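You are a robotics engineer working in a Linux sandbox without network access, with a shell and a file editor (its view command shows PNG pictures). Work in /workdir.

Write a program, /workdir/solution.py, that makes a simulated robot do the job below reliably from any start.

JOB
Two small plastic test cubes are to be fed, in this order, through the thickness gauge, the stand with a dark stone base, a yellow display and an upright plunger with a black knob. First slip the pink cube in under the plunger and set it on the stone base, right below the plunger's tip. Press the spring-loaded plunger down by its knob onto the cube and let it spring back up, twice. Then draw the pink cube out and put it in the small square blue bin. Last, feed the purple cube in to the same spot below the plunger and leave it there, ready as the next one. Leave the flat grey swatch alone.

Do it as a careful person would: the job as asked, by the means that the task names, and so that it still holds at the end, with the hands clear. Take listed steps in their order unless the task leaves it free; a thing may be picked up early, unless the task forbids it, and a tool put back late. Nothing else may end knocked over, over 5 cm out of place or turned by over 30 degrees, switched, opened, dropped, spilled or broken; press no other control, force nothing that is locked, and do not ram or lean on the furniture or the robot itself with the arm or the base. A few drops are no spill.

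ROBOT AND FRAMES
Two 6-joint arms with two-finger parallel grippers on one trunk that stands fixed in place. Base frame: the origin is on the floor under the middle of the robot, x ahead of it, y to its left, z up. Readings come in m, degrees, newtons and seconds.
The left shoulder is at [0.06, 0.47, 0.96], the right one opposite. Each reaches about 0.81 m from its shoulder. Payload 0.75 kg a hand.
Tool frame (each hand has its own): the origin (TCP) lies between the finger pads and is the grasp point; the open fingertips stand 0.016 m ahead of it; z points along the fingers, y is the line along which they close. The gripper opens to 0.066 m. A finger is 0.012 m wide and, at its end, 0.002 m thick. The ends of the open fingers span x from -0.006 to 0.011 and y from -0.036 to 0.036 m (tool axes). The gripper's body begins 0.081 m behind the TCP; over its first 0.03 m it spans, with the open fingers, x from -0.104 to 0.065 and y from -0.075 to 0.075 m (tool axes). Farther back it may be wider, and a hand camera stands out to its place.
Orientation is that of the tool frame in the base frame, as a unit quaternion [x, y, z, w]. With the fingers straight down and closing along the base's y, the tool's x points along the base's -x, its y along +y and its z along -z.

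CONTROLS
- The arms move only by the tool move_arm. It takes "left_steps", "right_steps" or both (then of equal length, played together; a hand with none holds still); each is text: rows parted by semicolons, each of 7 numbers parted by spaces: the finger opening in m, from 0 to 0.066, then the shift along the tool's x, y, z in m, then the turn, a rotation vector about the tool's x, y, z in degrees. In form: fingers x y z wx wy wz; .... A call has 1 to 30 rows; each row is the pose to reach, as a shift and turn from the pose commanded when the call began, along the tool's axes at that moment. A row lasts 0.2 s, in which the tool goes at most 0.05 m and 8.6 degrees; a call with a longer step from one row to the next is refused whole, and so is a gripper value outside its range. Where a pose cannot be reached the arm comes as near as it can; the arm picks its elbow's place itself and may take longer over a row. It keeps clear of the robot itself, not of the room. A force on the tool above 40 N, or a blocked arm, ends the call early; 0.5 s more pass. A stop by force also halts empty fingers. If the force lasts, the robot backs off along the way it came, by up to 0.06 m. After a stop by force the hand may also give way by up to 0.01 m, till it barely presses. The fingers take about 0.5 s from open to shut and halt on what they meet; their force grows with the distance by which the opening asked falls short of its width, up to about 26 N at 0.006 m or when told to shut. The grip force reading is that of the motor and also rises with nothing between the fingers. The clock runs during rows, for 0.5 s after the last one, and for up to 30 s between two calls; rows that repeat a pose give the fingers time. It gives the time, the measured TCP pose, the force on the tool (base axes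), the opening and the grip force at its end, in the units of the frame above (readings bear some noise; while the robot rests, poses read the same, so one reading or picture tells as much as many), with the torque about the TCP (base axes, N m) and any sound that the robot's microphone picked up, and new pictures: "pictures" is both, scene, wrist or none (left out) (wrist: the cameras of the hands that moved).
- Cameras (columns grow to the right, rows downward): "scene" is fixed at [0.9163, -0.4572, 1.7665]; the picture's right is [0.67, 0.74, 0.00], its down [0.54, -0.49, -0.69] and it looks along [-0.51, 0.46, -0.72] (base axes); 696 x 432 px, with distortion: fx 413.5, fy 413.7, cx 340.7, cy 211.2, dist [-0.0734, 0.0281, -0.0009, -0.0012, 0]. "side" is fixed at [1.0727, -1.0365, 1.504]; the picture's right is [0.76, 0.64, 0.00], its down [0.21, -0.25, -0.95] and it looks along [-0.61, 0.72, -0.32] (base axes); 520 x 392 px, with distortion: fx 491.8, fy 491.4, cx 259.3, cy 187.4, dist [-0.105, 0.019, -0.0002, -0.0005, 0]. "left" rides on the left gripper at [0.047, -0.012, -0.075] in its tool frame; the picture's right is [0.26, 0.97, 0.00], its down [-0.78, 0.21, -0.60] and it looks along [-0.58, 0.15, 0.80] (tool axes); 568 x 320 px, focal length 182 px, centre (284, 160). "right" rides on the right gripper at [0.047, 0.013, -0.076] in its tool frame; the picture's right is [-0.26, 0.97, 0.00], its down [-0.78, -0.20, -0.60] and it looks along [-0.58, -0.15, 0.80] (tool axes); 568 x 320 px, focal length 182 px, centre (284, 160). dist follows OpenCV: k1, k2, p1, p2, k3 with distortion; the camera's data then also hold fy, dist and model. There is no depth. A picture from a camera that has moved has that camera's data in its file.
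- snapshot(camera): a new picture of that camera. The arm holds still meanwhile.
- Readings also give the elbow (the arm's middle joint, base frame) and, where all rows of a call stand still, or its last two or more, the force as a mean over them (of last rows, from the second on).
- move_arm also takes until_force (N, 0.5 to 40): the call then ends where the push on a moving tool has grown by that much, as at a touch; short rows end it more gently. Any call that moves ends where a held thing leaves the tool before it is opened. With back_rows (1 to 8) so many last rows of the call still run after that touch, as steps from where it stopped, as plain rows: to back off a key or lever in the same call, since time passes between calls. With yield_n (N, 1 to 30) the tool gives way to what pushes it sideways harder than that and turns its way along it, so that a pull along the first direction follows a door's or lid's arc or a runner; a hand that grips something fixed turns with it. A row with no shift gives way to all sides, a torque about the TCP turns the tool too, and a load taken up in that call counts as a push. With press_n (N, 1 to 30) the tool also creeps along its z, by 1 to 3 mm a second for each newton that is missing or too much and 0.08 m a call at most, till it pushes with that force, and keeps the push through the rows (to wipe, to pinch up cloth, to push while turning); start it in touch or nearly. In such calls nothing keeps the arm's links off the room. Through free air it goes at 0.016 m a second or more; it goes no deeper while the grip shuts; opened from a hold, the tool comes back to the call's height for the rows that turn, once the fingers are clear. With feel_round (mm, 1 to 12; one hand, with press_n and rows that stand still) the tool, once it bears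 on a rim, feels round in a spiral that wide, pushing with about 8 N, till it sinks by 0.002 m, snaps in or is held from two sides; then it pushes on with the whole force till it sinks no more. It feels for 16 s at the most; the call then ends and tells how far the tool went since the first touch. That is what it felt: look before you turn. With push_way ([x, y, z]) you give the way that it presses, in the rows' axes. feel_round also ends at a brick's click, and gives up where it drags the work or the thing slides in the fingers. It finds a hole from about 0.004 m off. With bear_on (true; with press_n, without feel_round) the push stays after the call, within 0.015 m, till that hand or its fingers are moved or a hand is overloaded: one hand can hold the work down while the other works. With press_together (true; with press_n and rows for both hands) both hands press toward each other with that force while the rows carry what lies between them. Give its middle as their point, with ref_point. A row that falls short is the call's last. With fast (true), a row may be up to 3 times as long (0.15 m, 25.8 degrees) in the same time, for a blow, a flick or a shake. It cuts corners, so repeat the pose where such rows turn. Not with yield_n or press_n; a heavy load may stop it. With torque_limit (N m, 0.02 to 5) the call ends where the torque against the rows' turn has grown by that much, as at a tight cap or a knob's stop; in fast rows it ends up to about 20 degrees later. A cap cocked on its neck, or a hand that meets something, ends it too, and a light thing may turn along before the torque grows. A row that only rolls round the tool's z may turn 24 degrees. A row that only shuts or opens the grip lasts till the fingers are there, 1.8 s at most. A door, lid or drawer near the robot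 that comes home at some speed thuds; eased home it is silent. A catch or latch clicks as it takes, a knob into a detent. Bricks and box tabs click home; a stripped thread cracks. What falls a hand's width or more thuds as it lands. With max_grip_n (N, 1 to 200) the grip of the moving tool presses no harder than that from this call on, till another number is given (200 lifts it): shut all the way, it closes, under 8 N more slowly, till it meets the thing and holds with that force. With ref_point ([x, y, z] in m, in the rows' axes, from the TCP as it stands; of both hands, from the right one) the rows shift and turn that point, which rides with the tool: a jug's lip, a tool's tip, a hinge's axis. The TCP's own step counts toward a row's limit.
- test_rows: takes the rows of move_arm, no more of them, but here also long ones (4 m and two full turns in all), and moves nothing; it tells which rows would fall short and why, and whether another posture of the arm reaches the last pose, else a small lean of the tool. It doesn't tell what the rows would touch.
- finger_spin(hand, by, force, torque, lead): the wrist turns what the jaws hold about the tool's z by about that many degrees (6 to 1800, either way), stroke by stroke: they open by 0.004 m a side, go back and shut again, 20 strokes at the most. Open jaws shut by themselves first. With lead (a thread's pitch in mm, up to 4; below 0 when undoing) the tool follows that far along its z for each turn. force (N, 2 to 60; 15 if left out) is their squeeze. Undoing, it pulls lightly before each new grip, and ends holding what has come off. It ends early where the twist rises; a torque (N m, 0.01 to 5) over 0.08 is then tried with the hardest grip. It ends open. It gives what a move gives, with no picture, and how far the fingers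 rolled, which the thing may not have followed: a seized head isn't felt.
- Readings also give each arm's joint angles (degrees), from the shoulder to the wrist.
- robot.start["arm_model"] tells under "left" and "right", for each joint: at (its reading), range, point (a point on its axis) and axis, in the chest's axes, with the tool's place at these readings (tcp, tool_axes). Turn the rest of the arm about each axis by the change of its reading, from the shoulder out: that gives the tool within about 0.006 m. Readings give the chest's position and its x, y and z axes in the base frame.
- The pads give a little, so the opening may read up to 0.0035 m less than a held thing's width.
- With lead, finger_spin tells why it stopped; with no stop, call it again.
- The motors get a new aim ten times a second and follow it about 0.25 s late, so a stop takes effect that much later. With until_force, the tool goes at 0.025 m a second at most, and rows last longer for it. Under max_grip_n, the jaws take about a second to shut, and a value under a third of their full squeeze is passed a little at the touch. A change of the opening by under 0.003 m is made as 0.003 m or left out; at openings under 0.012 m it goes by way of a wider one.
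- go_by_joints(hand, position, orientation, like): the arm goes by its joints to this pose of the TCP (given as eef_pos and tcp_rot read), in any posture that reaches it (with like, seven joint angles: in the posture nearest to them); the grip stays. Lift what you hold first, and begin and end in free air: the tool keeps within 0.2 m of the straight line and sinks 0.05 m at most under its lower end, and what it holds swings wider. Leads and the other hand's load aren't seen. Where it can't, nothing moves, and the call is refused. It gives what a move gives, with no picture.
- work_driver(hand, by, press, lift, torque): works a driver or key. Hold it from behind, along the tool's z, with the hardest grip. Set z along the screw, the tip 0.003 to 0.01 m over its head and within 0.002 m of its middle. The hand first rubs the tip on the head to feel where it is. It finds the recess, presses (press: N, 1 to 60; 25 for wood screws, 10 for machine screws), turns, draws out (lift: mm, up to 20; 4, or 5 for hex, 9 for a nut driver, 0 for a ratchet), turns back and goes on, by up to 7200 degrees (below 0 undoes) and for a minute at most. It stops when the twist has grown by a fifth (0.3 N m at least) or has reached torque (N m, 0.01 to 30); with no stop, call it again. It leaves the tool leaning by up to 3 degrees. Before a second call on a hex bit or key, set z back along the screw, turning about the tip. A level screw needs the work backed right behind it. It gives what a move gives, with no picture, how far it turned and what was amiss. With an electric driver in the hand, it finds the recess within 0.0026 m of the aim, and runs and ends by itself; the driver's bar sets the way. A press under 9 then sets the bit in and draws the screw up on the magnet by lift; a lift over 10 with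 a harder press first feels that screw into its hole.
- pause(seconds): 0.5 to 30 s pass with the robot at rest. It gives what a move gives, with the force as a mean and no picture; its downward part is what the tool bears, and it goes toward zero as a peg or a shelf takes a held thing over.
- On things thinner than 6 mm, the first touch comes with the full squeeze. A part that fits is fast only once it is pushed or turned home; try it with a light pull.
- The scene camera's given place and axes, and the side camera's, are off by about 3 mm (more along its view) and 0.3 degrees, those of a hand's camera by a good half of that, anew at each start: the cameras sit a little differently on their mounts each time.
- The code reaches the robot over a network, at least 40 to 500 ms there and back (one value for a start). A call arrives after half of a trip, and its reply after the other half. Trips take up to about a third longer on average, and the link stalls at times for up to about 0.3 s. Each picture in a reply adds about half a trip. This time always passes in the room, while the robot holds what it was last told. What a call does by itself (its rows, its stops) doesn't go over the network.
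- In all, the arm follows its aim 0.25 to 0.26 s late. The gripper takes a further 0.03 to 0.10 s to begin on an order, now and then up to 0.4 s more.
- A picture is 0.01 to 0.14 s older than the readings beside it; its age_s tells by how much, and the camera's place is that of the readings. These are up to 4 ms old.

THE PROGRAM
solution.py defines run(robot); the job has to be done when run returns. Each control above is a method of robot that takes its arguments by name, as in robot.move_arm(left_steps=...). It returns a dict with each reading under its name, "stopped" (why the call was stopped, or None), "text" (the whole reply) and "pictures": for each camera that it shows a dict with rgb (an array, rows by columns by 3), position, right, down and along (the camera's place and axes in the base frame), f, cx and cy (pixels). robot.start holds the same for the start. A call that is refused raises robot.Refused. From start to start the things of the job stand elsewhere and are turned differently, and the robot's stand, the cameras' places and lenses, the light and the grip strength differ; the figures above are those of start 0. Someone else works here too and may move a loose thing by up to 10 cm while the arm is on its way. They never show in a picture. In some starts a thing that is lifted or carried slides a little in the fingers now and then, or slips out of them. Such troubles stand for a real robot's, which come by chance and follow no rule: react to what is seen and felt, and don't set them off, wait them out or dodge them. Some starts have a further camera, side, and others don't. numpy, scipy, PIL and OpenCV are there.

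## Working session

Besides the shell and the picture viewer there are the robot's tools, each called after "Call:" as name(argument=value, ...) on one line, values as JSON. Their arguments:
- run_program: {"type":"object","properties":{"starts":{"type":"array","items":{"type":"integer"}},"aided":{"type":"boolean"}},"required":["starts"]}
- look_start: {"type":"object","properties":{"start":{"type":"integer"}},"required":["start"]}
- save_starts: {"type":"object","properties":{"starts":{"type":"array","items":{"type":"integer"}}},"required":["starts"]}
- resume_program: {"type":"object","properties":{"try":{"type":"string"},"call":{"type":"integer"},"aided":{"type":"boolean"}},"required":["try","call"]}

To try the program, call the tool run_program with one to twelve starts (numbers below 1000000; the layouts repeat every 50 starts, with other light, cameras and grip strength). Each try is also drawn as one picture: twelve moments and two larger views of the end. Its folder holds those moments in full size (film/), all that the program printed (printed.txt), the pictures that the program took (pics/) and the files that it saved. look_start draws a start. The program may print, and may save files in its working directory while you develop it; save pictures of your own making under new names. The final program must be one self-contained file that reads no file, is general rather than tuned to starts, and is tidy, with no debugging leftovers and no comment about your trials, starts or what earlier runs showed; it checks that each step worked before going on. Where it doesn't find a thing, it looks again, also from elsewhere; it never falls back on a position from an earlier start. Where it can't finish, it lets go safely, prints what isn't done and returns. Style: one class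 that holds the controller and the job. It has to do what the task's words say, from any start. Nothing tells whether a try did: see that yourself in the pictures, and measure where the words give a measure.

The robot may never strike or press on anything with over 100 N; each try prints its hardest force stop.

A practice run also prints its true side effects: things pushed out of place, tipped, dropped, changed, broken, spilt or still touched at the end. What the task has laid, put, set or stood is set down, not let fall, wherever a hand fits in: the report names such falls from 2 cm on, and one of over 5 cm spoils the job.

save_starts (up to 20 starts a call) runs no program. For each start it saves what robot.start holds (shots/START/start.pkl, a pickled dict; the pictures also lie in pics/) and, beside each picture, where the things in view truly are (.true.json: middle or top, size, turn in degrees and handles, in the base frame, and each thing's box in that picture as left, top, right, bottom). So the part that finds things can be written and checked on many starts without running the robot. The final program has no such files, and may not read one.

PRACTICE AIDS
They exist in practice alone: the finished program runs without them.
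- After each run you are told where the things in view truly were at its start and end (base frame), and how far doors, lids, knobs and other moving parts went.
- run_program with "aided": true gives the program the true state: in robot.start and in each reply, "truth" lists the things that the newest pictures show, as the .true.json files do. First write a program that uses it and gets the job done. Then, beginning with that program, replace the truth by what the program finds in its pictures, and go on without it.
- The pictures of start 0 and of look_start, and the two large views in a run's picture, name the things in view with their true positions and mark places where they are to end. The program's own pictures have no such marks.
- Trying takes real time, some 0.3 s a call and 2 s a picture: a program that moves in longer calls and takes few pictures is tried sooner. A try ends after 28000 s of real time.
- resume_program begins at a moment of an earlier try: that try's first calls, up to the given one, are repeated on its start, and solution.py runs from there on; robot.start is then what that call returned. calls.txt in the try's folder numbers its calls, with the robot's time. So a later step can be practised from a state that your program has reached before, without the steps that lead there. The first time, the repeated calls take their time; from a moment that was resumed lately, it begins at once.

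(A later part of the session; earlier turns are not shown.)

```bash
cd /workdir && sed -n 1,420p p_job.py
```

```text
# --------------------------------------------------------------------- job

CUBES = ("pink", "purple")
TITLES = {"gauge": "the gauge", "bin": "the bin", "pink": "the pink cube", "purple": "the purple cube"}
WORK_MIDDLE = np.array([0.45, 0.0, BENCH])
# Room, in the gauge's frame, that is left to the other things on the bench.
KEEP_OUT = (([-0.07, 0.06, -0.1], [0.2, 0.3, -0.016]),
            ([0.195, -0.14, -0.1], [0.6, 0.3, 0.036]),
            ([0.27, 0.07, -0.1], [0.6, 0.6, 0.18]),
            ([0.18, 0.16, -0.1], [0.6, 0.6, 0.18]),
            ([0.09, 0.25, -0.1], [0.6, 0.6, 0.18]))
GRIP_POINT = np.array([0.005, 0.0, 0.0095])
PRESS_POINT = np.array([0.0085, 0.0, 0.0135])
WIDE, AJAR, NARROW, LOOSE, SHUT = 0.066, 0.042, 0.033, 0.028, 0.0
STROKE = PLUNGER_GAP - CUBE
ON_SPOT = 0.004
ATTEMPTS = 7


def variances(*deviations):
    return np.diag(np.square(deviations))


def choices(*ranges):
    """All combinations of the values, as one array for each range."""
    return np.array(list(product(*ranges))).T


def degrees(*values):
    return np.array(values) * DEG


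def line_of_approach(pose, stations):
    """Poses that lie (back, up) from a pose, or from each of a stack."""
    return np.stack([shifted(pose, up * UP - back * level_ahead(pose)) for back, up in stations], axis=-3)


def resting_pose(rotation, held, spot):
    """Tool pose in which the held cube touches down on an edge so as to rock onto `spot`."""
    corners = placed(held, skin(CUBE_BOX, CUBE)) @ np.swapaxes(rotation, -1, -2)
    centre = rotation @ held[:3, 3]
    drop = centre[..., 2] - corners[..., 2].min(axis=-1)
    edge = np.take_along_axis(corners, np.argsort(corners[..., 2])[..., :2, None], axis=-2).mean(axis=-2)
    lean = (centre - edge) * [1, 1, 0]
    rock = unit(lean) * (CUBE / 2 - np.linalg.norm(lean, axis=-1, keepdims=True))
    return frame(rotation, spot - rock + drop[..., None] * UP - centre)


def tilt_cost(rotations, held):
    """Cost of setting the held cube down askew; it must not roll onto another face."""
    tilt = np.arccos((rotations @ held[:3, 2])[:, 2].clip(-1, 1))
    return np.where(tilt < 39 * DEG, tilt, np.inf)


class GaugeJob:
    """Controller and job. A step that goes wrong raises RuntimeError and is tried anew."""

    def __init__(self, robot):
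        self.robot, self.reading = robot, robot.start
        self.arms = {hand: arm_geometry(robot.start, hand) for hand in HANDS}
        for index, (hand, arm) in enumerate(self.arms.items()):
            arm.command = self.read_pose(hand)
            arm.camera = np.linalg.inv(arm.command) @ make_view(robot.start["pictures"][hand]).pose
            arm.aim = inverse(arm, arm.command)
            arm.park = arm.aim - [np.sign(arm.shoulder[1]) * 20 * DEG, 0, 0, 0, 0, 0]
            arm.opening = robot.start[hand + "_gripper_width"]
            arm.lag, arm.rising = USUAL_LAG.copy(), np.ones(6, bool)
            arm.errors = np.zeros(9)  # offsets of the joints, then of the camera on its mount
            arm.states = slice(6 + 9 * index, 15 + 9 * index)
            arm.cube, arm.held = None, None  # name and tool-frame pose of the cube in the fingers
            arm.exit = None  # height to rise to and pose to go to, to get out of a tight place
            arm.snags = []  # postures in which the arm was stopped
            arm.used, arm.parked, arm.calibrated = False, True, False
        self.fixed_cameras = [camera for camera in robot.start["pictures"] if camera not in HANDS]
        self.cov = variances(*np.zeros(6), *2 * (*degrees(0.8, 1, 1.2, 2.5, 2.5, 5), 0.002, 0.002, 0.002))
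        self.things, self.doubts, self.first_places = {}, {}, {}
        self.lost = set(TITLES)
        self.presses, self.fed = 0, None

    # ---- where the hands are

    def read_pose(self, hand):
        return frame(Rotation.from_quat(self.reading[hand + "_tcp_rot"]).as_matrix(),
                     self.reading[hand + "_eef_pos"])

    def joints(self, hand):
        """True joint angles, as far as they are known."""
        arm = self.arms[hand]
        return inverse(arm, self.read_pose(hand)) + arm.errors[:6]

    def tool(self, hand):
        return forward(self.arms[hand], self.joints(hand))[0]

    def holder(self, name):
        return next((hand for hand, arm in self.arms.items() if arm.cube == name), None)

    def nearest_hands(self):
        """The hands, the one that is at work first."""
        return sorted(HANDS, key=lambda hand: self.arms[hand].parked)

    # ---- moving

    def send(self, hand, aims, rest=1):
        """Play commanded joint angles as rows, then hold the last for `rest` rows."""
        arm, rows, last = self.arms[hand], [], self.arms[hand].aim
        for aim in aims:
            step = step_between(*forward(arm, np.array([last, aim]))[0])
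            count = int(max(np.linalg.norm(step[:3]) / 0.04, np.linalg.norm(step[3:]) / (7 * DEG),
                            np.abs(aim - last).max() / (10 * DEG))) + 1
            rows += list(np.linspace(last, aim, count + 1)[1:])
            last = aim
        rows += [last] * rest
        for first in range(0, len(rows), 30):
            part = np.array(rows[first:first + 30])
            poses = forward(arm, part)[0]
            steps = [step_between(arm.command, pose) for pose in poses]
            text = "; ".join(" ".join(f"{value:.6f}" for value in (arm.opening, *step[:3], *step[3:] / DEG))
                             for step in steps)
            self.reading = self.robot.move_arm(**{hand + "_steps": text})
            arm.command, arm.aim = poses[-1], part[-1]
            if self.reading["stopped"]:
                arm.command = self.read_pose(hand)
                arm.aim = inverse(arm, arm.command)
            if arm.cube and self.reading[hand + "_gripper_width"] < 0.6 * CUBE:
                name, arm.cube, arm.held = arm.cube, None, None
                self.note(name, self.tool(hand), BENCH, 0.02)
                self.lost.add(name)
                raise RuntimeError(f"{TITLES[name]} slipped out of the fingers")
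            if self.reading["stopped"]:
                arm.snags.append(self.joints(hand))
                raise RuntimeError(self.reading["stopped"])

    def follow(self, hand, path):
        """Go through true joint angles, leading each joint by its friction."""
        arm, aims = self.arms[hand], []
        last, aim, moved = self.joints(hand), arm.aim, np.zeros(6, bool)
        for joints in path:
            moving = np.abs(joints - last) * LEVERS > 0.0003
            arm.rising = np.where(moving, joints > last, arm.rising)
            last, moved = np.where(moving, joints, last), moved | moving
            aim = np.where(moved, joints - arm.errors[:6] + np.where(arm.rising, arm.lag[1], arm.lag[0]), aim)
            aims.append(aim)
        self.send(hand, aims)
        lag = arm.aim - (self.joints(hand) - arm.errors[:6])
        for joint in np.flatnonzero(moved):
            way = int(arm.rising[joint])
            arm.lag[way, joint] = USUAL_LAG[way, joint] + np.clip(
                lag[joint] - USUAL_LAG[way, joint], -LAG_RANGE[joint], LAG_RANGE[joint])

    def glide(self, hand, *poses, pace=0.008):
        """Take the tool along straight lines through the poses."""
        last, line = self.tool(hand), []
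        for pose in poses:
            step = step_between(last, pose)
            count = int(max(np.linalg.norm(step[:3]), 0.15 * np.linalg.norm(step[3:])) / pace) + 1
            line += [nudged(last, step * share) for share in np.linspace(0, 1, count + 1)[1:]]
            last = pose
        self.follow(hand, inverse(self.arms[hand], np.array(line)))

    def settle(self, hand, pose, tolerance):
        """Glide to a pose and correct until the tool rests there."""
        for attempt in range(6):
            self.glide(hand, pose)
            miss = np.linalg.norm(self.tool(hand)[:3, 3] - pose[:3, 3])
            if miss < tolerance + 0.0003 * attempt:
                return
        if miss > tolerance + 0.004:
            self.arms[hand].snags.append(self.joints(hand))
            raise RuntimeError(f"the {hand} hand stays {miss * 1000:.0f} mm off its aim")

    def push(self, hand, pose):
        """Move the command on by as much as the joints are short of a pose."""
        arm = self.arms[hand]
        self.send(hand, [arm.aim + inverse(arm, pose) - self.joints(hand)])

    def set_fingers(self, hand, opening):
        if opening != self.arms[hand].opening:
            self.arms[hand].opening = opening
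            self.send(hand, [], rest=4)

    def withdraw(self, hand):
        """Leave a tight place by the way noted on going in."""
        arm = self.arms[hand]
        if arm.exit:
            (height, outside), tool = arm.exit, self.tool(hand)
            self.glide(hand, shifted(tool, max(height - tool[2, 3], 0.0) * UP), outside)
            arm.exit = None

    def obstacles(self, ignore):
        """(pose, box, whether things are set on it) for all that the arm has to keep off."""
        found = [(frame(), ([-2, -2, 0], [2, 2, BENCH]), True)]
        if "gauge" in self.things:
            found += [(self.things["gauge"], box, part == "stone")
                      for part, box in GAUGE_PARTS.items() if part not in ignore]
            found += [(self.first_places["gauge"], box, False) for box in KEEP_OUT]
        else:
            found.append((frame(position=WORK_MIDDLE), ([-0.1, -0.25, 0], [0.4, 0.25, 0.3]), False))
        if "bin" in self.things:
            found += [(self.things["bin"], box, False) for box in bin_walls()]
        return found + [(self.things[name], CUBE_BOX, False) for name in CUBES
                        if name in self.things and name not in ignore and not self.holder(name)]

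    def clearance(self, hand, joints, opening, held=None, ignore=(), landing=False):
        """Least distance of the arm from the things, for each row of joint angles.

        With `landing`, the fingertips and the cube may come down onto the bench and the stone.
        """
        arm = self.arms[hand]
        pose, elbow, wrist = forward(arm, joints)
        shell = hand_points(opening, held)
        share = np.linspace(0, 1, 11)[:, None]
        links = np.concatenate([wrist[:, None] + share * (elbow - wrist)[:, None],
                                elbow[:, None] + share[1:6] * (arm.shoulder - elbow)[:, None],
                                (wrist + 0.03 * pose[:, :3, 2])[:, None]], axis=1)
        points = np.concatenate([placed(pose, shell), links], axis=1)
        radius = np.r_[np.zeros(len(shell)), np.full(links.shape[1], 0.03)]
        tips = np.r_[shell[:, 2] > -0.025, np.zeros(links.shape[1], bool)]
        room = np.full(len(joints), np.inf)
        for place, box, support in self.obstacles(ignore):
            inner = local(place, points)
            distance = box_distance(inner, box) - radius
            if support and landing:
                distance[tips & (inner[..., 2] > box[1][2] - 0.003)] = np.inf
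            room = np.minimum(room, distance.min(axis=1))
        return room

    def choose(self, hands, ways, costs, opening, held=None, ignore=(), wanted=0.012, least=0.003):
        """The best hand and way, or None. A way is given by the tool poses that it passes."""
        best, lowest = None, np.inf
        for hand in hands:
            arm = self.arms[hand]
            joints = inverse(arm, ways)
            usable = np.flatnonzero(((joints > JOINTS_LOW) & (joints < JOINTS_HIGH)).all(axis=(1, 2)))
            joints = joints[usable]
            total = (costs[usable] + 0.8 * arm.parked + 0.3 * (hand != HANDS[0])
                     + np.abs(joints[:, 0] - self.joints(hand)) @ [0.3, 0.3, 0.3, 0.2, 0.2, 0.1]
                     + 0.12 * (24 - joints[..., 4].min(axis=1) / DEG).clip(0)
                     + 0.06 * (62 - joints[..., 2].min(axis=1) / DEG).clip(0))
            for snag in arm.snags:
                total += 2 * np.exp(-np.square((joints - snag) / (12 * DEG)).sum(axis=2)).max(axis=1)
            order = np.argsort(total)
            for batch in (order[k:k + 30] for k in range(0, len(order), 30)):
                if total[batch[0]] >= lowest:
                    break
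                room = self.clearance(hand, joints[batch, -1], opening, held, ignore, True)
                batch, room = batch[room > least], room[room > least]
                if not len(batch):
                    continue
                for station in range(ways.shape[1] - 1):
                    room = np.minimum(room, self.clearance(hand, joints[batch, station], opening, held, ignore, True))
                final = np.where(room < least, np.inf, total[batch] + 500 * (wanted - room).clip(0))
                if final.min() < lowest:
                    index, lowest = usable[batch[final.argmin()]], final.min()
                    best = SimpleNamespace(hand=hand, index=index, poses=ways[index], cost=lowest,
                                           rotation=ways[index, -1, :3, :3], opening=opening)
        return best

    def travel(self, hand, goal):
        """Go to a pose by the lowest of several arcs that keeps clear of everything."""
        arm = self.arms[hand]
        if arm.parked:
            self.unpark(hand)
        start, end = self.joints(hand), inverse(arm, goal)
        share = np.linspace(0, 1, 41)[:, None]
        opening = max(arm.opening, self.reading[hand + "_gripper_width"])
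        ends = self.clearance(hand, np.array([start, end]), opening, arm.held)
        needed = np.minimum(0.025, np.minimum(0.7 * ends[0] + 0.08 * share, 0.7 * ends[1] + 0.08 * (1 - share)))
        best = (np.inf, None, 0.0)
        for lift, draw, ramp in product((0, 0.025, 0.05, 0.09, 0.14, 0.2, 0.26), (0, 0.05, 0.1), (0.5, 0.25)):
            cost = lift + (3.0 if arm.cube else 0.8) * draw + 0.03 * (ramp < 0.5)
            if cost >= best[0]:
                continue
            bump = np.sin(np.pi / 2 * np.minimum(np.minimum(share, 1 - share) / ramp, 1))
            progress = share if ramp == 0.5 else np.clip((share - 0.15) / 0.7, 0, 1)
            poses = forward(arm, start + progress * (end - start))[0]
            line = poses[0, :3, 3] + progress * (poses[-1, :3, 3] - poses[0, :3, 3])
            inward = unit((arm.shoulder - line) * [1, 1, 0])
            path = inverse(arm, frame(poses[:, :3, :3], line + bump * (lift * UP + draw * inward)))
            if (path[:, 4].min() < min(9 * DEG, start[4] - DEG) or path[:, 2].max() > 165 * DEG
                    or np.abs(path[:, 3:]).max() > 173 * DEG or np.abs(np.diff(path, axis=0)).max() > 30 * DEG):
                continue
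            room = self.clearance(hand, path, opening, arm.held)
            cost += 25 * max((needed[:, 0] - room).max(), 0)
            if cost < best[0]:
                best = (cost, path, room.min())
        if best[1] is None or best[2] < min(0.002, ends.min() - 0.002):
            arm.snags.append(end)
            raise RuntimeError(f"there is no clear path for the {hand} arm")
        self.follow(hand, paced(arm, best[1]))

    def unpark(self, hand):
        """Bring an arm into the work space, once the other has left it."""
        for other in HANDS:
            self.park(other)
        arm = self.arms[hand]
        if not arm.used:
            pose = forward(arm, arm.park)[0]
            self.reading = self.robot.go_by_joints(
                hand=hand, position=pose[:3, 3].tolist(), like=self.reading[hand + "_joint angles"],
                orientation=Rotation.from_matrix(pose[:3, :3]).as_quat().tolist())
            arm.command, arm.aim, arm.used = pose, arm.park, True
        arm.parked = False

    def park(self, hand):
        arm = self.arms[hand]
        if not arm.parked:
            self.travel(hand, forward(arm, arm.park + arm.errors[:6])[0])
            arm.parked = True

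    # ---- seeing

    def camera_pose(self, hand, joints_read, errors):
        arm = self.arms[hand]
        return forward(arm, joints_read + errors[:6])[0] @ shifted(arm.camera, errors[6:])

    def note(self, name, pose, floor, doubt):
        """Take up a new place of a thing, which stands upright at the height `floor`."""
        rise = {"gauge": STONE_HEIGHT, "bin": 0.0}.get(name, CUBE / 2)
        self.things[name] = frame(turn(2, heading(pose)), np.r_[pose[:2, 3], floor + rise])
        self.first_places.setdefault(name, self.things[name])
        self.lost.discard(name)
        if name == "gauge":
            self.cov[:6], self.cov[:, :6] = 0.0, 0.0
            self.cov[:6, :6] = variances(doubt, doubt, 0.0007, 0.6 * DEG, 1.2 * DEG, 3 * doubt)
        else:
            self.doubts[name] = variances(doubt, doubt, 0.001, *degrees(0.7, 0.7, 6))

    def track_gauge(self, hand, view, joints_read):
        """Fit the gauge in a hand's picture; refine its pose and the arm's errors (Kalman filter)."""
        arm, gauge = self.arms[hand], self.things["gauge"]
        slopes = np.zeros((6, len(self.cov)))
        slopes[:, :6] = np.eye(6)
        slopes[:, arm.states] = np.stack([
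            step_between(gauge, view.pose @ np.linalg.solve(
                self.camera_pose(hand, joints_read, arm.errors + 1e-6 * way), gauge)) / 1e-6
            for way in np.eye(9)], axis=1)
        expected = slopes @ self.cov @ slopes.T + variances(*[0.0004] * 3, *[0.1 * DEG] * 3)
        found = fit(view, "gauge", gauge, 2 * expected)
        if not convincing(found, 0.15, 0.6):
            return False
        gain = self.cov @ slopes.T @ np.linalg.inv(expected + np.linalg.inv(found.information / 2 + np.eye(6)))
        update = gain @ found.change
        self.cov -= gain @ slopes @ self.cov
        self.cov = (self.cov + self.cov.T) / 2
        self.things["gauge"] = nudged(gauge, update[:6])
        for other in self.arms.values():
            other.errors += update[other.states]
        view.pose = self.camera_pose(hand, joints_read, arm.errors)
        return True

    def track(self, view, name):
        """Fit a cube or the bin near its known place and blend the fit in; gives the fit or None."""
        pose, doubt = self.things[name], self.doubts[name] + variances(0.0012, 0.0012, 0.0004, 0, 0, DEG)
        reach = np.linalg.norm(pose[:3, 3] - view.pose[:3, 3])
        camera = variances(*[np.hypot(view.slack[0], view.slack[1] * reach)] * 3, *[view.slack[1]] * 3)
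        found = fit(view, name, pose, 2 * (doubt + camera))
        if not convincing(found, 0.35, 0.55):
            return None
        gain = doubt @ np.linalg.inv(doubt + camera + np.linalg.inv(found.information / 2 + np.eye(6)))
        self.things[name], self.doubts[name] = nudged(pose, gain @ found.change), doubt - gain @ doubt
        self.lost.discard(name)
        return found

    def track_held(self, arm, view, tool):
        """Measure how the cube sits between the fingers."""
        cov = variances(0.004, 0.002, 0.004, *degrees(2, 7, 2))
        best, most = None, 0.0
        for tilt in degrees(0, -15, 15, -30, 30):
            found = fit(view, arm.cube, tool @ nudged(arm.held, np.r_[0, 0, 0, 0, tilt, 0]), cov, 500)
            if convincing(found, 0.5, 0.55) and found.merit * (1 - 0.3 * abs(tilt)) > most:
                best, most = found, found.merit * (1 - 0.3 * abs(tilt))
        if best:
            arm.held = np.linalg.inv(tool) @ best.pose
        return bool(best)

    def relocate(self, view, name, merit):
        """Search a picture for a cube or the bin, and take up a find that has more than this merit."""
        gauge = self.things.get("gauge")
        near = WORK_MIDDLE if gauge is None else gauge[:3, 3]
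        floors = {BENCH: 0.45, near[2]: 0.12} if name in CUBES and gauge is not None else {BENCH: 0.45}
        place = None
        for floor, radius in floors.items():
            found = search(view, name, floor, near, radius)
            if not found or found.merit <= merit:
                continue
            middle = found.pose[:3, 3]
            on_stone = gauge is not None and box_distance(local(gauge, middle) * [1, 1, 0], GAUGE_PARTS["stone"]) <= 0
            taken = any(np.linalg.norm(self.things[other][:3, 3] - middle) < 0.7 * CUBE
                        for other in set(view.solids) - {name, "gauge"})
            if on_stone == (floor > BENCH) and not taken and unit(view.pose[:3, 3] - middle)[2] > 0.17:
                place, merit = (found.pose, floor), found.merit
        if place:
            self.note(name, *place, 0.008)
            self.track(view, name)
        return bool(place)

    def survey(self, view, close):
        """Bring the things that no hand holds up to date; gives the names of those seen."""
        if "gauge" in self.lost:
            found = search(view, "gauge", BENCH, WORK_MIDDLE, 0.5)
            if found:
                self.note("gauge", found.pose, BENCH, 0.008)
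        seen = set()
        for name in ("bin", *CUBES):
            if self.holder(name):
                continue
            view.solids = {other: pose for other, pose in self.things.items()
                           if other not in self.lost and not self.holder(other)}
            found = self.track(view, name) if name not in self.lost else None
            sure = found and found.score > 0.85
            if sure or self.relocate(view, name, 1.2 * found.merit if found else 0.0) or found:
                seen.add(name)
            elif close and name not in self.lost:
                scan = edge_scan(view, name, self.things[name], 2)
                if scan and scan.share > 0.6 and colour_fill(view, name, scan) < 0.15:
                    self.lost.add(name)
        return seen

    def look(self, camera):
        """Take a picture and bring all things in it up to date; `seen` in the view names them."""
```

```bash
cd /workdir && sed -n 420,1000p p_job.py
```

```text
        """Take a picture and bring all things in it up to date; `seen` in the view names them."""
        view = make_view(self.robot.snapshot(camera=camera)["pictures"][camera])
        if camera not in HANDS:
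            view.seen = self.survey(view, close=False)
            return view
        arm, seen = self.arms[camera], set()
        joints_read = inverse(arm, view.pose @ np.linalg.inv(arm.camera))
        view.pose = self.camera_pose(camera, joints_read, arm.errors)
        tool = forward(arm, joints_read + arm.errors[:6])[0]
        if arm.cube:
            if self.track_held(arm, view, tool):
                seen.add(arm.cube)
            blind_out(view, placed(tool @ arm.held, skin(CUBE_BOX, CUBE)))
        for finger in finger_sections(self.reading[camera + "_gripper_width"], FINGER[:, 0]):
            for first in range(len(FINGER) - 1):
                blind_out(view, placed(tool, finger[first:first + 2].reshape(-1, 3)))
        self.cov[arm.states, arm.states] += variances(*degrees(0.05, 0.07, 0.07, 0.15, 0.15, 0.2), *[0.0002] * 3)
        view.slack = (0.002, 0.5 * DEG) if arm.calibrated else (0.01, 4 * DEG)
        tracked = "gauge" not in self.lost and self.track_gauge(camera, view, joints_read)
        if not tracked:
            found = search(view, "gauge", BENCH, WORK_MIDDLE, 0.5)
            if found:
                self.note("gauge", found.pose, BENCH, 3 * view.slack[0])
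                tracked = self.track_gauge(camera, view, joints_read)
        if tracked:
            view.slack = (0.001, 0.3 * DEG) if arm.calibrated else (0.003, 0.7 * DEG)
            seen.add("gauge")
        view.seen = seen | self.survey(view, close=arm.calibrated)
        return view

    def look_at(self, hands, target, side=0.0, pitch=58 * DEG, distance=0.24):
        """Bring a hand's camera to a clear view of a point and look; None if no hand can."""
        azimuth, steeper, farther = choices(np.arange(-120, 121, 10) * DEG, degrees(0, 10, 20, -10), (0, 0.05, 0.1))
        rotations, sight = pointing(azimuth, pitch + steeper), unit(np.array([-0.38, 0.0, 0.92]))
        for hand in hands:
            arm = self.arms[hand]
            poses = frame(rotations, target - rotations @ arm.camera[:3, 3]
                          - (distance + farther[:, None]) * (rotations @ sight))
            radial = np.arctan2(*(target - arm.shoulder)[1::-1])
            costs = 3 * np.abs(azimuth - radial - side) + 2 * np.abs(steeper) + 10 * farther
            choice = self.choose([hand], poses[:, None], costs, WIDE, arm.held, wanted=0.04, least=0.025)
            if choice:
                if not arm.cube and self.clearance(hand, self.joints(hand)[None], WIDE)[0] > 0.01:
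                    arm.opening = WIDE
                self.travel(hand, choice.poses[0])
                return self.look(hand)
        return None

    def views_of(self, hands, target, pitch, distance):
        """Look at a point from one side after another."""
        for side in degrees(0, 30, -30):
            view = self.look_at(hands, target, side, pitch, distance)
            if view:
                yield view

    def find(self, name):
        """Look, from more and more places, for a thing whose place isn't known."""
        for camera in self.fixed_cameras:
            if name in self.lost:
                self.look(camera)
        middle = self.things["gauge"][:3, 3] if "gauge" in self.things else WORK_MIDDLE
        last = [self.things[name][:3, 3]] if name in self.things else []
        around = [np.r_[middle[:2] + shift, BENCH] for shift in ((-0.08, -0.08), (0.05, -0.18), (-0.1, 0.08))]
        for hand in self.nearest_hands():
            for target, distance in [(place, 0.2) for place in last] + [(place, 0.3) for place in last + around]:
                if name in self.lost:
                    self.look_at([hand], target, pitch=(55 if distance < 0.3 else 75) * DEG, distance=distance)
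            if name in self.lost:
                self.park(hand)
                for camera in self.fixed_cameras:
                    self.look(camera)
        if name in self.lost:
            raise RuntimeError(f"{TITLES[name]} is nowhere to be seen")

    def sight_gauge(self, hand):
        """Look at the gauge from one side or another till it is seen."""
        target = placed(self.things["gauge"], [[-0.01, 0.0, 0.02]])[0]
        if not any("gauge" in view.seen for view in self.views_of([hand], target, 58 * DEG, 0.24)):
            self.lost.add("gauge")
            raise RuntimeError("the gauge isn't where it was")

    def calibrate(self, hand):
        """Have an arm measure its errors on the gauge before it goes close to anything."""
        if not self.arms[hand].calibrated:
            self.sight_gauge(hand)
            for side in degrees(30, -30):
                self.look_at([hand], placed(self.things["gauge"], [[-0.01, 0.0, 0.04]])[0], side, 50 * DEG, 0.22)
            self.arms[hand].calibrated = True

    def unmoved(self, hand, name, tolerance):
        """Look, and tell whether a thing is seen within `tolerance` of where it was thought to be."""
        before = self.things[name]
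        if name not in self.look(hand).seen:
            return False
        turned = (heading(self.things[name]) - heading(before) + np.pi / 4) % (np.pi / 2) - np.pi / 4
        return np.linalg.norm((self.things[name] - before)[:3, 3]) < tolerance and abs(turned) < 7 * DEG

    def inspect(self, hands, name):
        """Look at a cube or the bin from close by till it is seen; gives that view."""
        for _ in range(2):
            self.find(name)
            target = self.things[name][:3, 3] + 0.01 * UP
            for view in self.views_of(hands, target, (70 if name == "bin" else 50) * DEG, 0.19):
                if name in view.seen:
                    return view
                if name in self.lost:
                    break
            self.lost.add(name)
        raise RuntimeError(f"{TITLES[name]} can't be seen from close by")

    # ---- taking cubes and setting them down

    def on_stone(self, cube):
        return local(self.things["gauge"], cube[:3, 3])[2] > -0.005

    def grasp_poses(self, rotation, cube):
        """Tool poses before, near and at a cube."""
        stations = ((0.074, 0.015), (0.05, 0.01), (0.027, 0.006), (0, 0)) if self.on_stone(cube) else (
            (0.053, 0.053), (0.035, 0.035), (0.02, 0.02), (0, 0))
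        return line_of_approach(holding_at(rotation, GRIP_POINT, cube[:3, 3]), stations)

    def grasp_way(self, hands, name, cube, steep=False):
        """The best way to take a cube at that pose by two of its faces, or None."""
        pitches = degrees(22, 19, 25, 30, 36, 45) if self.on_stone(cube) else degrees(35, 39, 44, 50, 57)
        face, skew, pitch = choices(np.arange(4) * np.pi / 2, np.arange(-12, 13, 4) * DEG,
                                    np.r_[pitches, degrees(66, 76, 86) if steep else []])
        rotations = pointing(heading(cube) + face + skew, pitch)
        costs = 7 * np.abs(skew) + 6 * np.abs(pitch - pitches[0])
        ways = self.grasp_poses(rotations, cube)
        return self.choose(hands, ways, costs, AJAR, ignore=(name,)) or self.choose(
            hands, ways, costs, NARROW, ignore=(name,))

    def pick(self, hand, name, steep):
        """Take a cube between the fingertips and lift it clear."""
        arm = self.arms[hand]
        self.calibrate(hand)
        for _ in range(5):
            way = self.grasp_way([hand], name, self.things[name], steep)
            if not way:
                return
            rotation, opening = way.rotation, way.opening
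            self.set_fingers(hand, opening)
            far = self.grasp_poses(rotation, self.things[name])[0]
            self.travel(hand, far)
            before = self.things[name]
            if self.unmoved(hand, name, 0.012):
                arm.exit = (self.grasp_poses(rotation, self.things[name])[3, 2, 3] + 0.01, far)
                self.settle(hand, self.grasp_poses(rotation, self.things[name])[2], 0.003)
                before = self.things[name]
                if self.unmoved(hand, name, 0.006):
                    break
                self.withdraw(hand)
            if self.things[name] is before:
                arm.snags.append(self.joints(hand))
                self.inspect([hand], name)
        else:
            raise RuntimeError(f"{TITLES[name]} doesn't stay in place")
        self.settle(hand, self.grasp_poses(rotation, self.things[name])[3], 0.0016)
        self.set_fingers(hand, SHUT)
        if not 0.7 * CUBE < self.reading[hand + "_gripper_width"] < 1.15 * CUBE:
            self.set_fingers(hand, opening)
            self.lost.add(name)
            raise RuntimeError(f"the fingers got no square hold of {TITLES[name]}")
        tool, raised = self.tool(hand), self.on_stone(self.things[name])
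        upright = turn(2, np.arctan2(tool[1, 2], tool[0, 2]))
        arm.cube, arm.held = name, np.linalg.inv(tool) @ frame(upright, self.things[name][:3, 3])
        arm.held[1, 3] = 0.0
        if not raised:
            arm.exit = (tool[2, 3], shifted(tool, 0.03 * UP))
        self.withdraw(hand)
        self.look(hand)

    def fetch(self, name, delivery):
        """Get a cube into a hand for which `delivery` finds a way, by way of the bench if need be."""
        for _ in range(4):
            for hand, arm in self.arms.items():
                if arm.cube == name and delivery([hand], arm.held):
                    return hand
                self.set_aside(hand)
            self.find(name)
            cube = self.things[name]
            hold = frame(pointing(0, (22 if self.on_stone(cube) else 35) * DEG).T, GRIP_POINT)
            costs = {way.hand: way.cost for hand in HANDS if (way := delivery([hand], hold))}
            able = [hand for hand in costs if costs[hand] < min(costs.values()) + 4]
            if not able:
                break
            if way := self.grasp_way(able, name, cube):
                self.pick(way.hand, name, steep=False)
            elif way := self.grasp_way(HANDS, name, cube, steep=True):
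                self.pick(way.hand, name, steep=True)
                self.set_aside(way.hand)
            else:
                self.inspect(self.nearest_hands(), name)
        raise RuntimeError(f"no hand can take {TITLES[name]} where it has to go")

    def set_down(self, hand, pose, opening):
        """Lower the held cube from just above `pose` until the arm no longer sinks, and let go."""
        self.glide(hand, shifted(pose, 0.001 * UP), pace=0.003)
        for _ in range(6):
            height = self.tool(hand)[2, 3]
            self.push(hand, shifted(pose, (height - pose[2, 3] - 0.003) * UP))
            now = self.tool(hand)[2, 3]
            if (height - now < 0.0008 and now < pose[2, 3] + 0.003) or now < pose[2, 3] - 0.006:
                break
        self.let_go(hand, pose[2, 3] + (pose[:3, :3] @ self.arms[hand].held[:3, 3])[2] - CUBE / 2, opening)

    def let_go(self, hand, floor, opening):
        arm = self.arms[hand]
        name, cube = arm.cube, self.tool(hand) @ arm.held
        arm.cube, arm.held = None, None
        self.note(name, cube, floor, 0.004)
        self.set_fingers(hand, opening)
        self.withdraw(hand)

    def set_aside(self, hand):
        """Set what a hand holds down on a free spot between places where things have stood."""
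        arm = self.arms[hand]
        if not arm.cube:
            return
        ground = [pose[:3, 3] * [1, 1, 0] + BENCH * UP for pose in self.first_places.values()]
        spots = np.array([(1 - share) * a + share * b for a, b in combinations(ground, 2)
                          for share in (0.15, 0.35, 0.65, 0.85)])
        azimuth, pitch, index = choices(np.arange(-120, 121, 15) * DEG, degrees(33, 42, 52, 64, 78), range(len(spots)))
        rotations, spots = pointing(azimuth, pitch), spots[index.astype(int)]
        ways = line_of_approach(resting_pose(rotations, arm.held, spots), ((0.03, 0.05), (0, 0.02), (0, 0.005), (0, 0)))
        reach = np.max([np.linalg.norm(spots - other.shoulder, axis=1) for other in self.arms.values()], axis=0)
        choice = self.choose([hand], ways, 2 * tilt_cost(rotations, arm.held) + 15 * reach, WIDE, arm.held, wanted=0.02)
        if not choice:
            raise RuntimeError(f"there is no free spot for {TITLES[arm.cube]}")
        far, near, above, rest = choice.poses
        self.travel(hand, far)
        arm.exit = (near[2, 3], far)
        self.glide(hand, near)
        self.settle(hand, above, 0.003)
        self.set_down(hand, rest, AJAR)

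    # ---- the gauge

    def feed_poses(self, rotation, held):
        return line_of_approach(resting_pose(rotation, held, self.things["gauge"][:3, 3]),
                                ((0.1, 0.02), (0.07, 0.017), (0.04, 0.013), (0, 0.008), (0, 0)))

    def feed_way(self, hands, held, taker=None):
        """The best way to set a held cube under the plunger, or None.

        The cube is, if possible, turned so that the hand `taker` can draw it out again.
        """
        gauge = self.things["gauge"]
        turned, pitch = choices(np.arange(-100, 101, 5), np.arange(18, 33, 2) * DEG)
        rotations = pointing(heading(gauge) + turned * DEG, pitch)
        costs = 0.6 * np.abs(turned) * DEG + 4 * np.abs(pitch - 23 * DEG) + tilt_cost(rotations, held)
        for angle in range(0, 90, 10) if taker else ():
            if not self.grasp_way([taker], "pink", gauge @ frame(turn(2, angle * DEG), CUBE / 2 * UP)):
                costs += 3.0 * (np.abs((turned - angle + 45) % 90 - 45) < 11)
        return self.choose(hands, self.feed_poses(rotations, held), costs, AJAR, held, ignore=(self.fed,))

    def feed(self, name):
        """Pick a cube up, slip it in under the plunger and set it down there."""
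        self.fed = name
        hand = self.fetch(name, self.feed_way)
        arm = self.arms[hand]
        binning = name == "pink" and "bin" in self.things and self.bin_way(HANDS, arm.held)
        for _ in range(4):
            way = self.feed_way([hand], arm.held, binning and binning.hand)
            if not way:
                raise RuntimeError("there is no way in under the plunger")
            rotation = way.rotation
            self.travel(hand, self.feed_poses(rotation, arm.held)[0])
            if self.unmoved(hand, "gauge", 0.008):
                poses = self.feed_poses(rotation, arm.held)
                arm.exit = (poses[3, 2, 3], poses[0])
                self.glide(hand, poses[2])
                if self.unmoved(hand, "gauge", 0.004):
                    break
                self.withdraw(hand)
            arm.snags.append(self.joints(hand))
            self.sight_gauge(hand)
        else:
            raise RuntimeError("the gauge doesn't stay in place")
        self.settle(hand, self.feed_poses(rotation, arm.held)[3], 0.002)
        self.look(hand)
        rest = self.feed_poses(rotation, arm.held)[4]
        self.settle(hand, shifted(rest, 0.005 * UP), 0.0008)
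        self.set_down(hand, rest, AJAR)

    def off_spot(self, name):
        """How far a cube is seen to rest from the spot below the plunger's tip."""
        hands = self.nearest_hands()
        if "gauge" not in self.inspect(hands, name).seen:
            self.sight_gauge(hands[0])
        cube = self.things[name]
        return np.hypot(*local(self.things["gauge"], cube[:3, 3])[:2]) if self.on_stone(cube) else np.inf

    def put_under_plunger(self, name):
        """See to it that a cube rests on the stone, right below the plunger's tip."""
        if self.fed != name or self.holder(name) or self.off_spot(name) > ON_SPOT:
            self.feed(name)
            miss = self.off_spot(name)
            if miss > ON_SPOT:
                raise RuntimeError(f"{TITLES[name]} isn't right below the tip")

    def knob_pose(self, rotation, depth):
        return holding_at(rotation, PRESS_POINT, placed(self.things["gauge"], [[0, 0, KNOB_TOP - depth]])[0])

    def press_way(self, hands):
        """Hand, and its pose before the knob."""
        turned, pitch = choices(np.arange(-120, 121, 5) * DEG, degrees(17, 20, 24, 28))
        rotations = pointing(heading(self.things["gauge"]) + turned, pitch)
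        ways = line_of_approach(self.knob_pose(rotations, 0.0), ((0.06, 0.024), (0, 0.014), (0, -STROKE)))
        costs = 0.2 * np.abs(turned) + 3 * np.abs(pitch - 22 * DEG)
        choice = self.choose(hands, ways, costs, SHUT, ignore=("knob", "plunger"), wanted=0.02, least=0.008)
        if not choice:
            raise RuntimeError("no hand can get at the knob")
        return choice.hand, choice.poses[0]

    def knob_is_up(self, hand):
        """Look from before the knob, and then from elsewhere, whether the plunger stands up."""
        cov = variances(0.002, 0.002, 0.002, *degrees(0.1, 0.1, 0.1))
        knob = placed(self.things["gauge"], [[0, 0, KNOB_TOP]])[0]
        views = chain([self.look(hand)], self.views_of([hand], knob, 55 * DEG, 0.18))
        return any(convincing(fit(view, "knob", self.things["gauge"], cov), 0.5, 0.5) for view in views)

    def press(self):
        """Press the plunger down till it stops on the cube, and let it spring back up."""
        self.calibrate(self.press_way(HANDS)[0])
        hand, far = self.press_way(self.nearest_hands()[:1])
        rotation = far[:3, :3]

        def depth():
            return KNOB_TOP - local(self.things["gauge"], placed(self.tool(hand), [PRESS_POINT]))[0, 2]

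        self.travel(hand, far)
        self.set_fingers(hand, SHUT)
        self.arms[hand].exit = (self.knob_pose(rotation, -0.018)[2, 3], far)
        self.settle(hand, self.knob_pose(rotation, -0.014), 0.003)
        self.settle(hand, self.knob_pose(rotation, -0.006), 0.002)
        depths, stalled = [depth()], False
        while not stalled and len(depths) < 32 and depths[-1] < STROKE + 0.01:
            self.push(hand, self.knob_pose(rotation, depths[-1] + 0.006))
            depths.append(depth())
            stalled = len(depths) > 4 and depths[-1] > STROKE - 0.008 and depths[-1] - depths[-5] < 0.0025
        self.presses += stalled
        self.withdraw(hand)
        if not stalled:
            self.arms[hand].snags.append(self.joints(hand))
            self.sight_gauge(hand)
            raise RuntimeError("the plunger didn't come to a stop on the cube")

    def measure(self, count):
        """See to it that the plunger has been pressed onto the pink cube so often and is back up."""
        if self.presses < count:
            self.put_under_plunger("pink")
            self.press()
        if not self.knob_is_up(self.nearest_hands()[0]):
            raise RuntimeError("the plunger isn't seen to have sprung back")

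    # ---- the bin

    def bin_way(self, hands, held):
        """The best way to bring a held cube down in the bin, as low as the rim lets the hand; or None."""
        tray, shifts = self.things["bin"], np.linspace(-0.02, 0.02, 5)
        azimuth, pitch, x, y = choices(np.arange(-130, 131, 7.5) * DEG, np.arange(20, 69, 4) * DEG, shifts, shifts)
        rests = resting_pose(pointing(azimuth, pitch), held, placed(tray, np.c_[x, y, np.full(len(x), BIN_FLOOR)]))
        near = np.any([np.linalg.norm(rests[:, :3, 3] - self.arms[hand].tool * rests[:, :3, 2]
                                      - self.arms[hand].shoulder, axis=1) < 0.61 for hand in hands], axis=0)
        rests, shell = rests[near], hand_points(LOOSE, held)
        points = placed(np.linalg.inv(tray) @ rests, shell[(shell[:, 0] > 0) & (shell[:, 2] > -0.1)])
        over_wall = np.abs(np.abs(points[..., :2]).max(axis=2) - BIN_HALF + BIN_WALL / 2) < BIN_WALL / 2 + 0.005
        lifts = np.where(over_wall, BIN_HEIGHT + 0.004 - points[..., 2], 0.0).max(axis=1).clip(0)
        rests, rise = shifted(rests, lifts[:, None] * UP), (BIN_HEIGHT + 0.008 - lifts)[:, None] * UP
        costs = (np.where(lifts < 0.044, 120 * lifts + 300 * (lifts - 0.013).clip(0), np.inf)
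                 + (25 * np.hypot(x, y) + 2 * np.abs(pitch - 52 * DEG))[near])
        for back in (0.07, 0.0):
            above = shifted(rests, rise)
            far = shifted(above, 0.005 * UP - back * level_ahead(rests))
            ways = np.stack([far, shifted(above, (far - above)[:, :3, 3] / 2), above, rests], axis=1)
            way = self.choose(hands, ways, costs, LOOSE, held, ignore=("pink", "bin"), wanted=0.012, least=0.005)
            if way and self.clearance(way.hand, inverse(self.arms[way.hand], way.poses[:3]), LOOSE, held,
                                      ("pink",)).min() > 0.003:
                way.lift = lifts[way.index]
                return way
        return None

    def discard(self):
        """Draw the pink cube out and set it down in the bin."""
        self.find("bin")
        if "pink" in self.lost and self.pink_in_bin():
            return
        if not self.holder("pink"):
            self.inspect(self.nearest_hands(), "pink")
        hand = self.fetch("pink", self.bin_way)
        arm = self.arms[hand]
        for _ in range(4):
            self.find("bin")
            tray, held, way = self.things["bin"], arm.held, self.bin_way([hand], arm.held)
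            if not way:
                raise RuntimeError("there is no way into the bin")
            self.travel(hand, way.poses[0])
            seen = self.look(hand).seen
            if self.as_planned("bin", tray, 0.008):
                arm.exit = (way.poses[2, 2, 3], way.poses[0])
                self.settle(hand, way.poses[2], 0.004)
                seen |= self.look(hand).seen
                if "bin" in seen and self.as_planned("bin", tray, 0.008) and as_held(arm.held, held):
                    break
                self.withdraw(hand)
            if "bin" not in seen:
                self.inspect([hand], "bin")
        else:
            raise RuntimeError("the bin doesn't stay in place")
        rest = shifted(way.poses[3], (self.things["bin"] - tray)[:3, 3])
        self.settle(hand, shifted(rest, 0.012 * UP), 0.002)
        if way.lift > 0.002:
            self.settle(hand, rest, 0.002)
            self.let_go(hand, BENCH + BIN_FLOOR, LOOSE)
        else:
            self.set_down(hand, rest, LOOSE)
        self.lost.add("pink")
        if not self.pink_in_bin():
            raise RuntimeError("the pink cube isn't seen in the bin")

    def pink_in_bin(self):
        """Look into the bin for the pink cube."""
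        for view in self.views_of(self.nearest_hands(), self.things["bin"][:3, 3], 70 * DEG, 0.2):
            tray, eye = self.things["bin"], view.pose[:3, 3]
            for pixel, _ in blobs(view, "pink"):
                way = ray(view, pixel)
                place = local(tray, eye + way * (tray[2, 3] + CUBE - eye[2]) / way[2])
                if np.abs(place[:2]).max() < BIN_HALF - BIN_WALL:
                    return True
        return False

    # ---- the whole job

    def attempt(self, title, action, tries):
        """Try an action till it works, getting the hands out of tight places first; tells whether it did."""
        for _ in range(tries):
            try:
                for hand in HANDS:
                    self.withdraw(hand)
                action()
                return True
            except (RuntimeError, self.robot.Refused) as trouble:
                print(f"{title}: {trouble}")
        return False

    def step(self, action, *arguments):
        self.look(self.fixed_cameras[0])
        self.find("gauge")
        action(*arguments)

    def run(self):
        for camera in self.fixed_cameras:
            self.survey(make_view(self.robot.start["pictures"][camera]), close=False)
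        steps = [("set the pink cube under the plunger", self.put_under_plunger, "pink"),
                 ("press the plunger once", self.measure, 1),
                 ("press the plunger a second time", self.measure, 2),
                 ("put the pink cube in the bin", self.discard),
                 ("set the purple cube under the plunger", self.put_under_plunger, "purple")]
        while steps and self.attempt(steps[0][0], partial(self.step, *steps[0][1:]), ATTEMPTS):
            print("done:", steps.pop(0)[0])
        for hand in HANDS:
            self.attempt("let go", partial(self.set_aside, hand), 3)
            self.attempt("take the hand clear", partial(self.park, hand), 3)
        for step in steps:
            print("not done:", step[0])


def run(robot):
    GaugeJob(robot).run()
```

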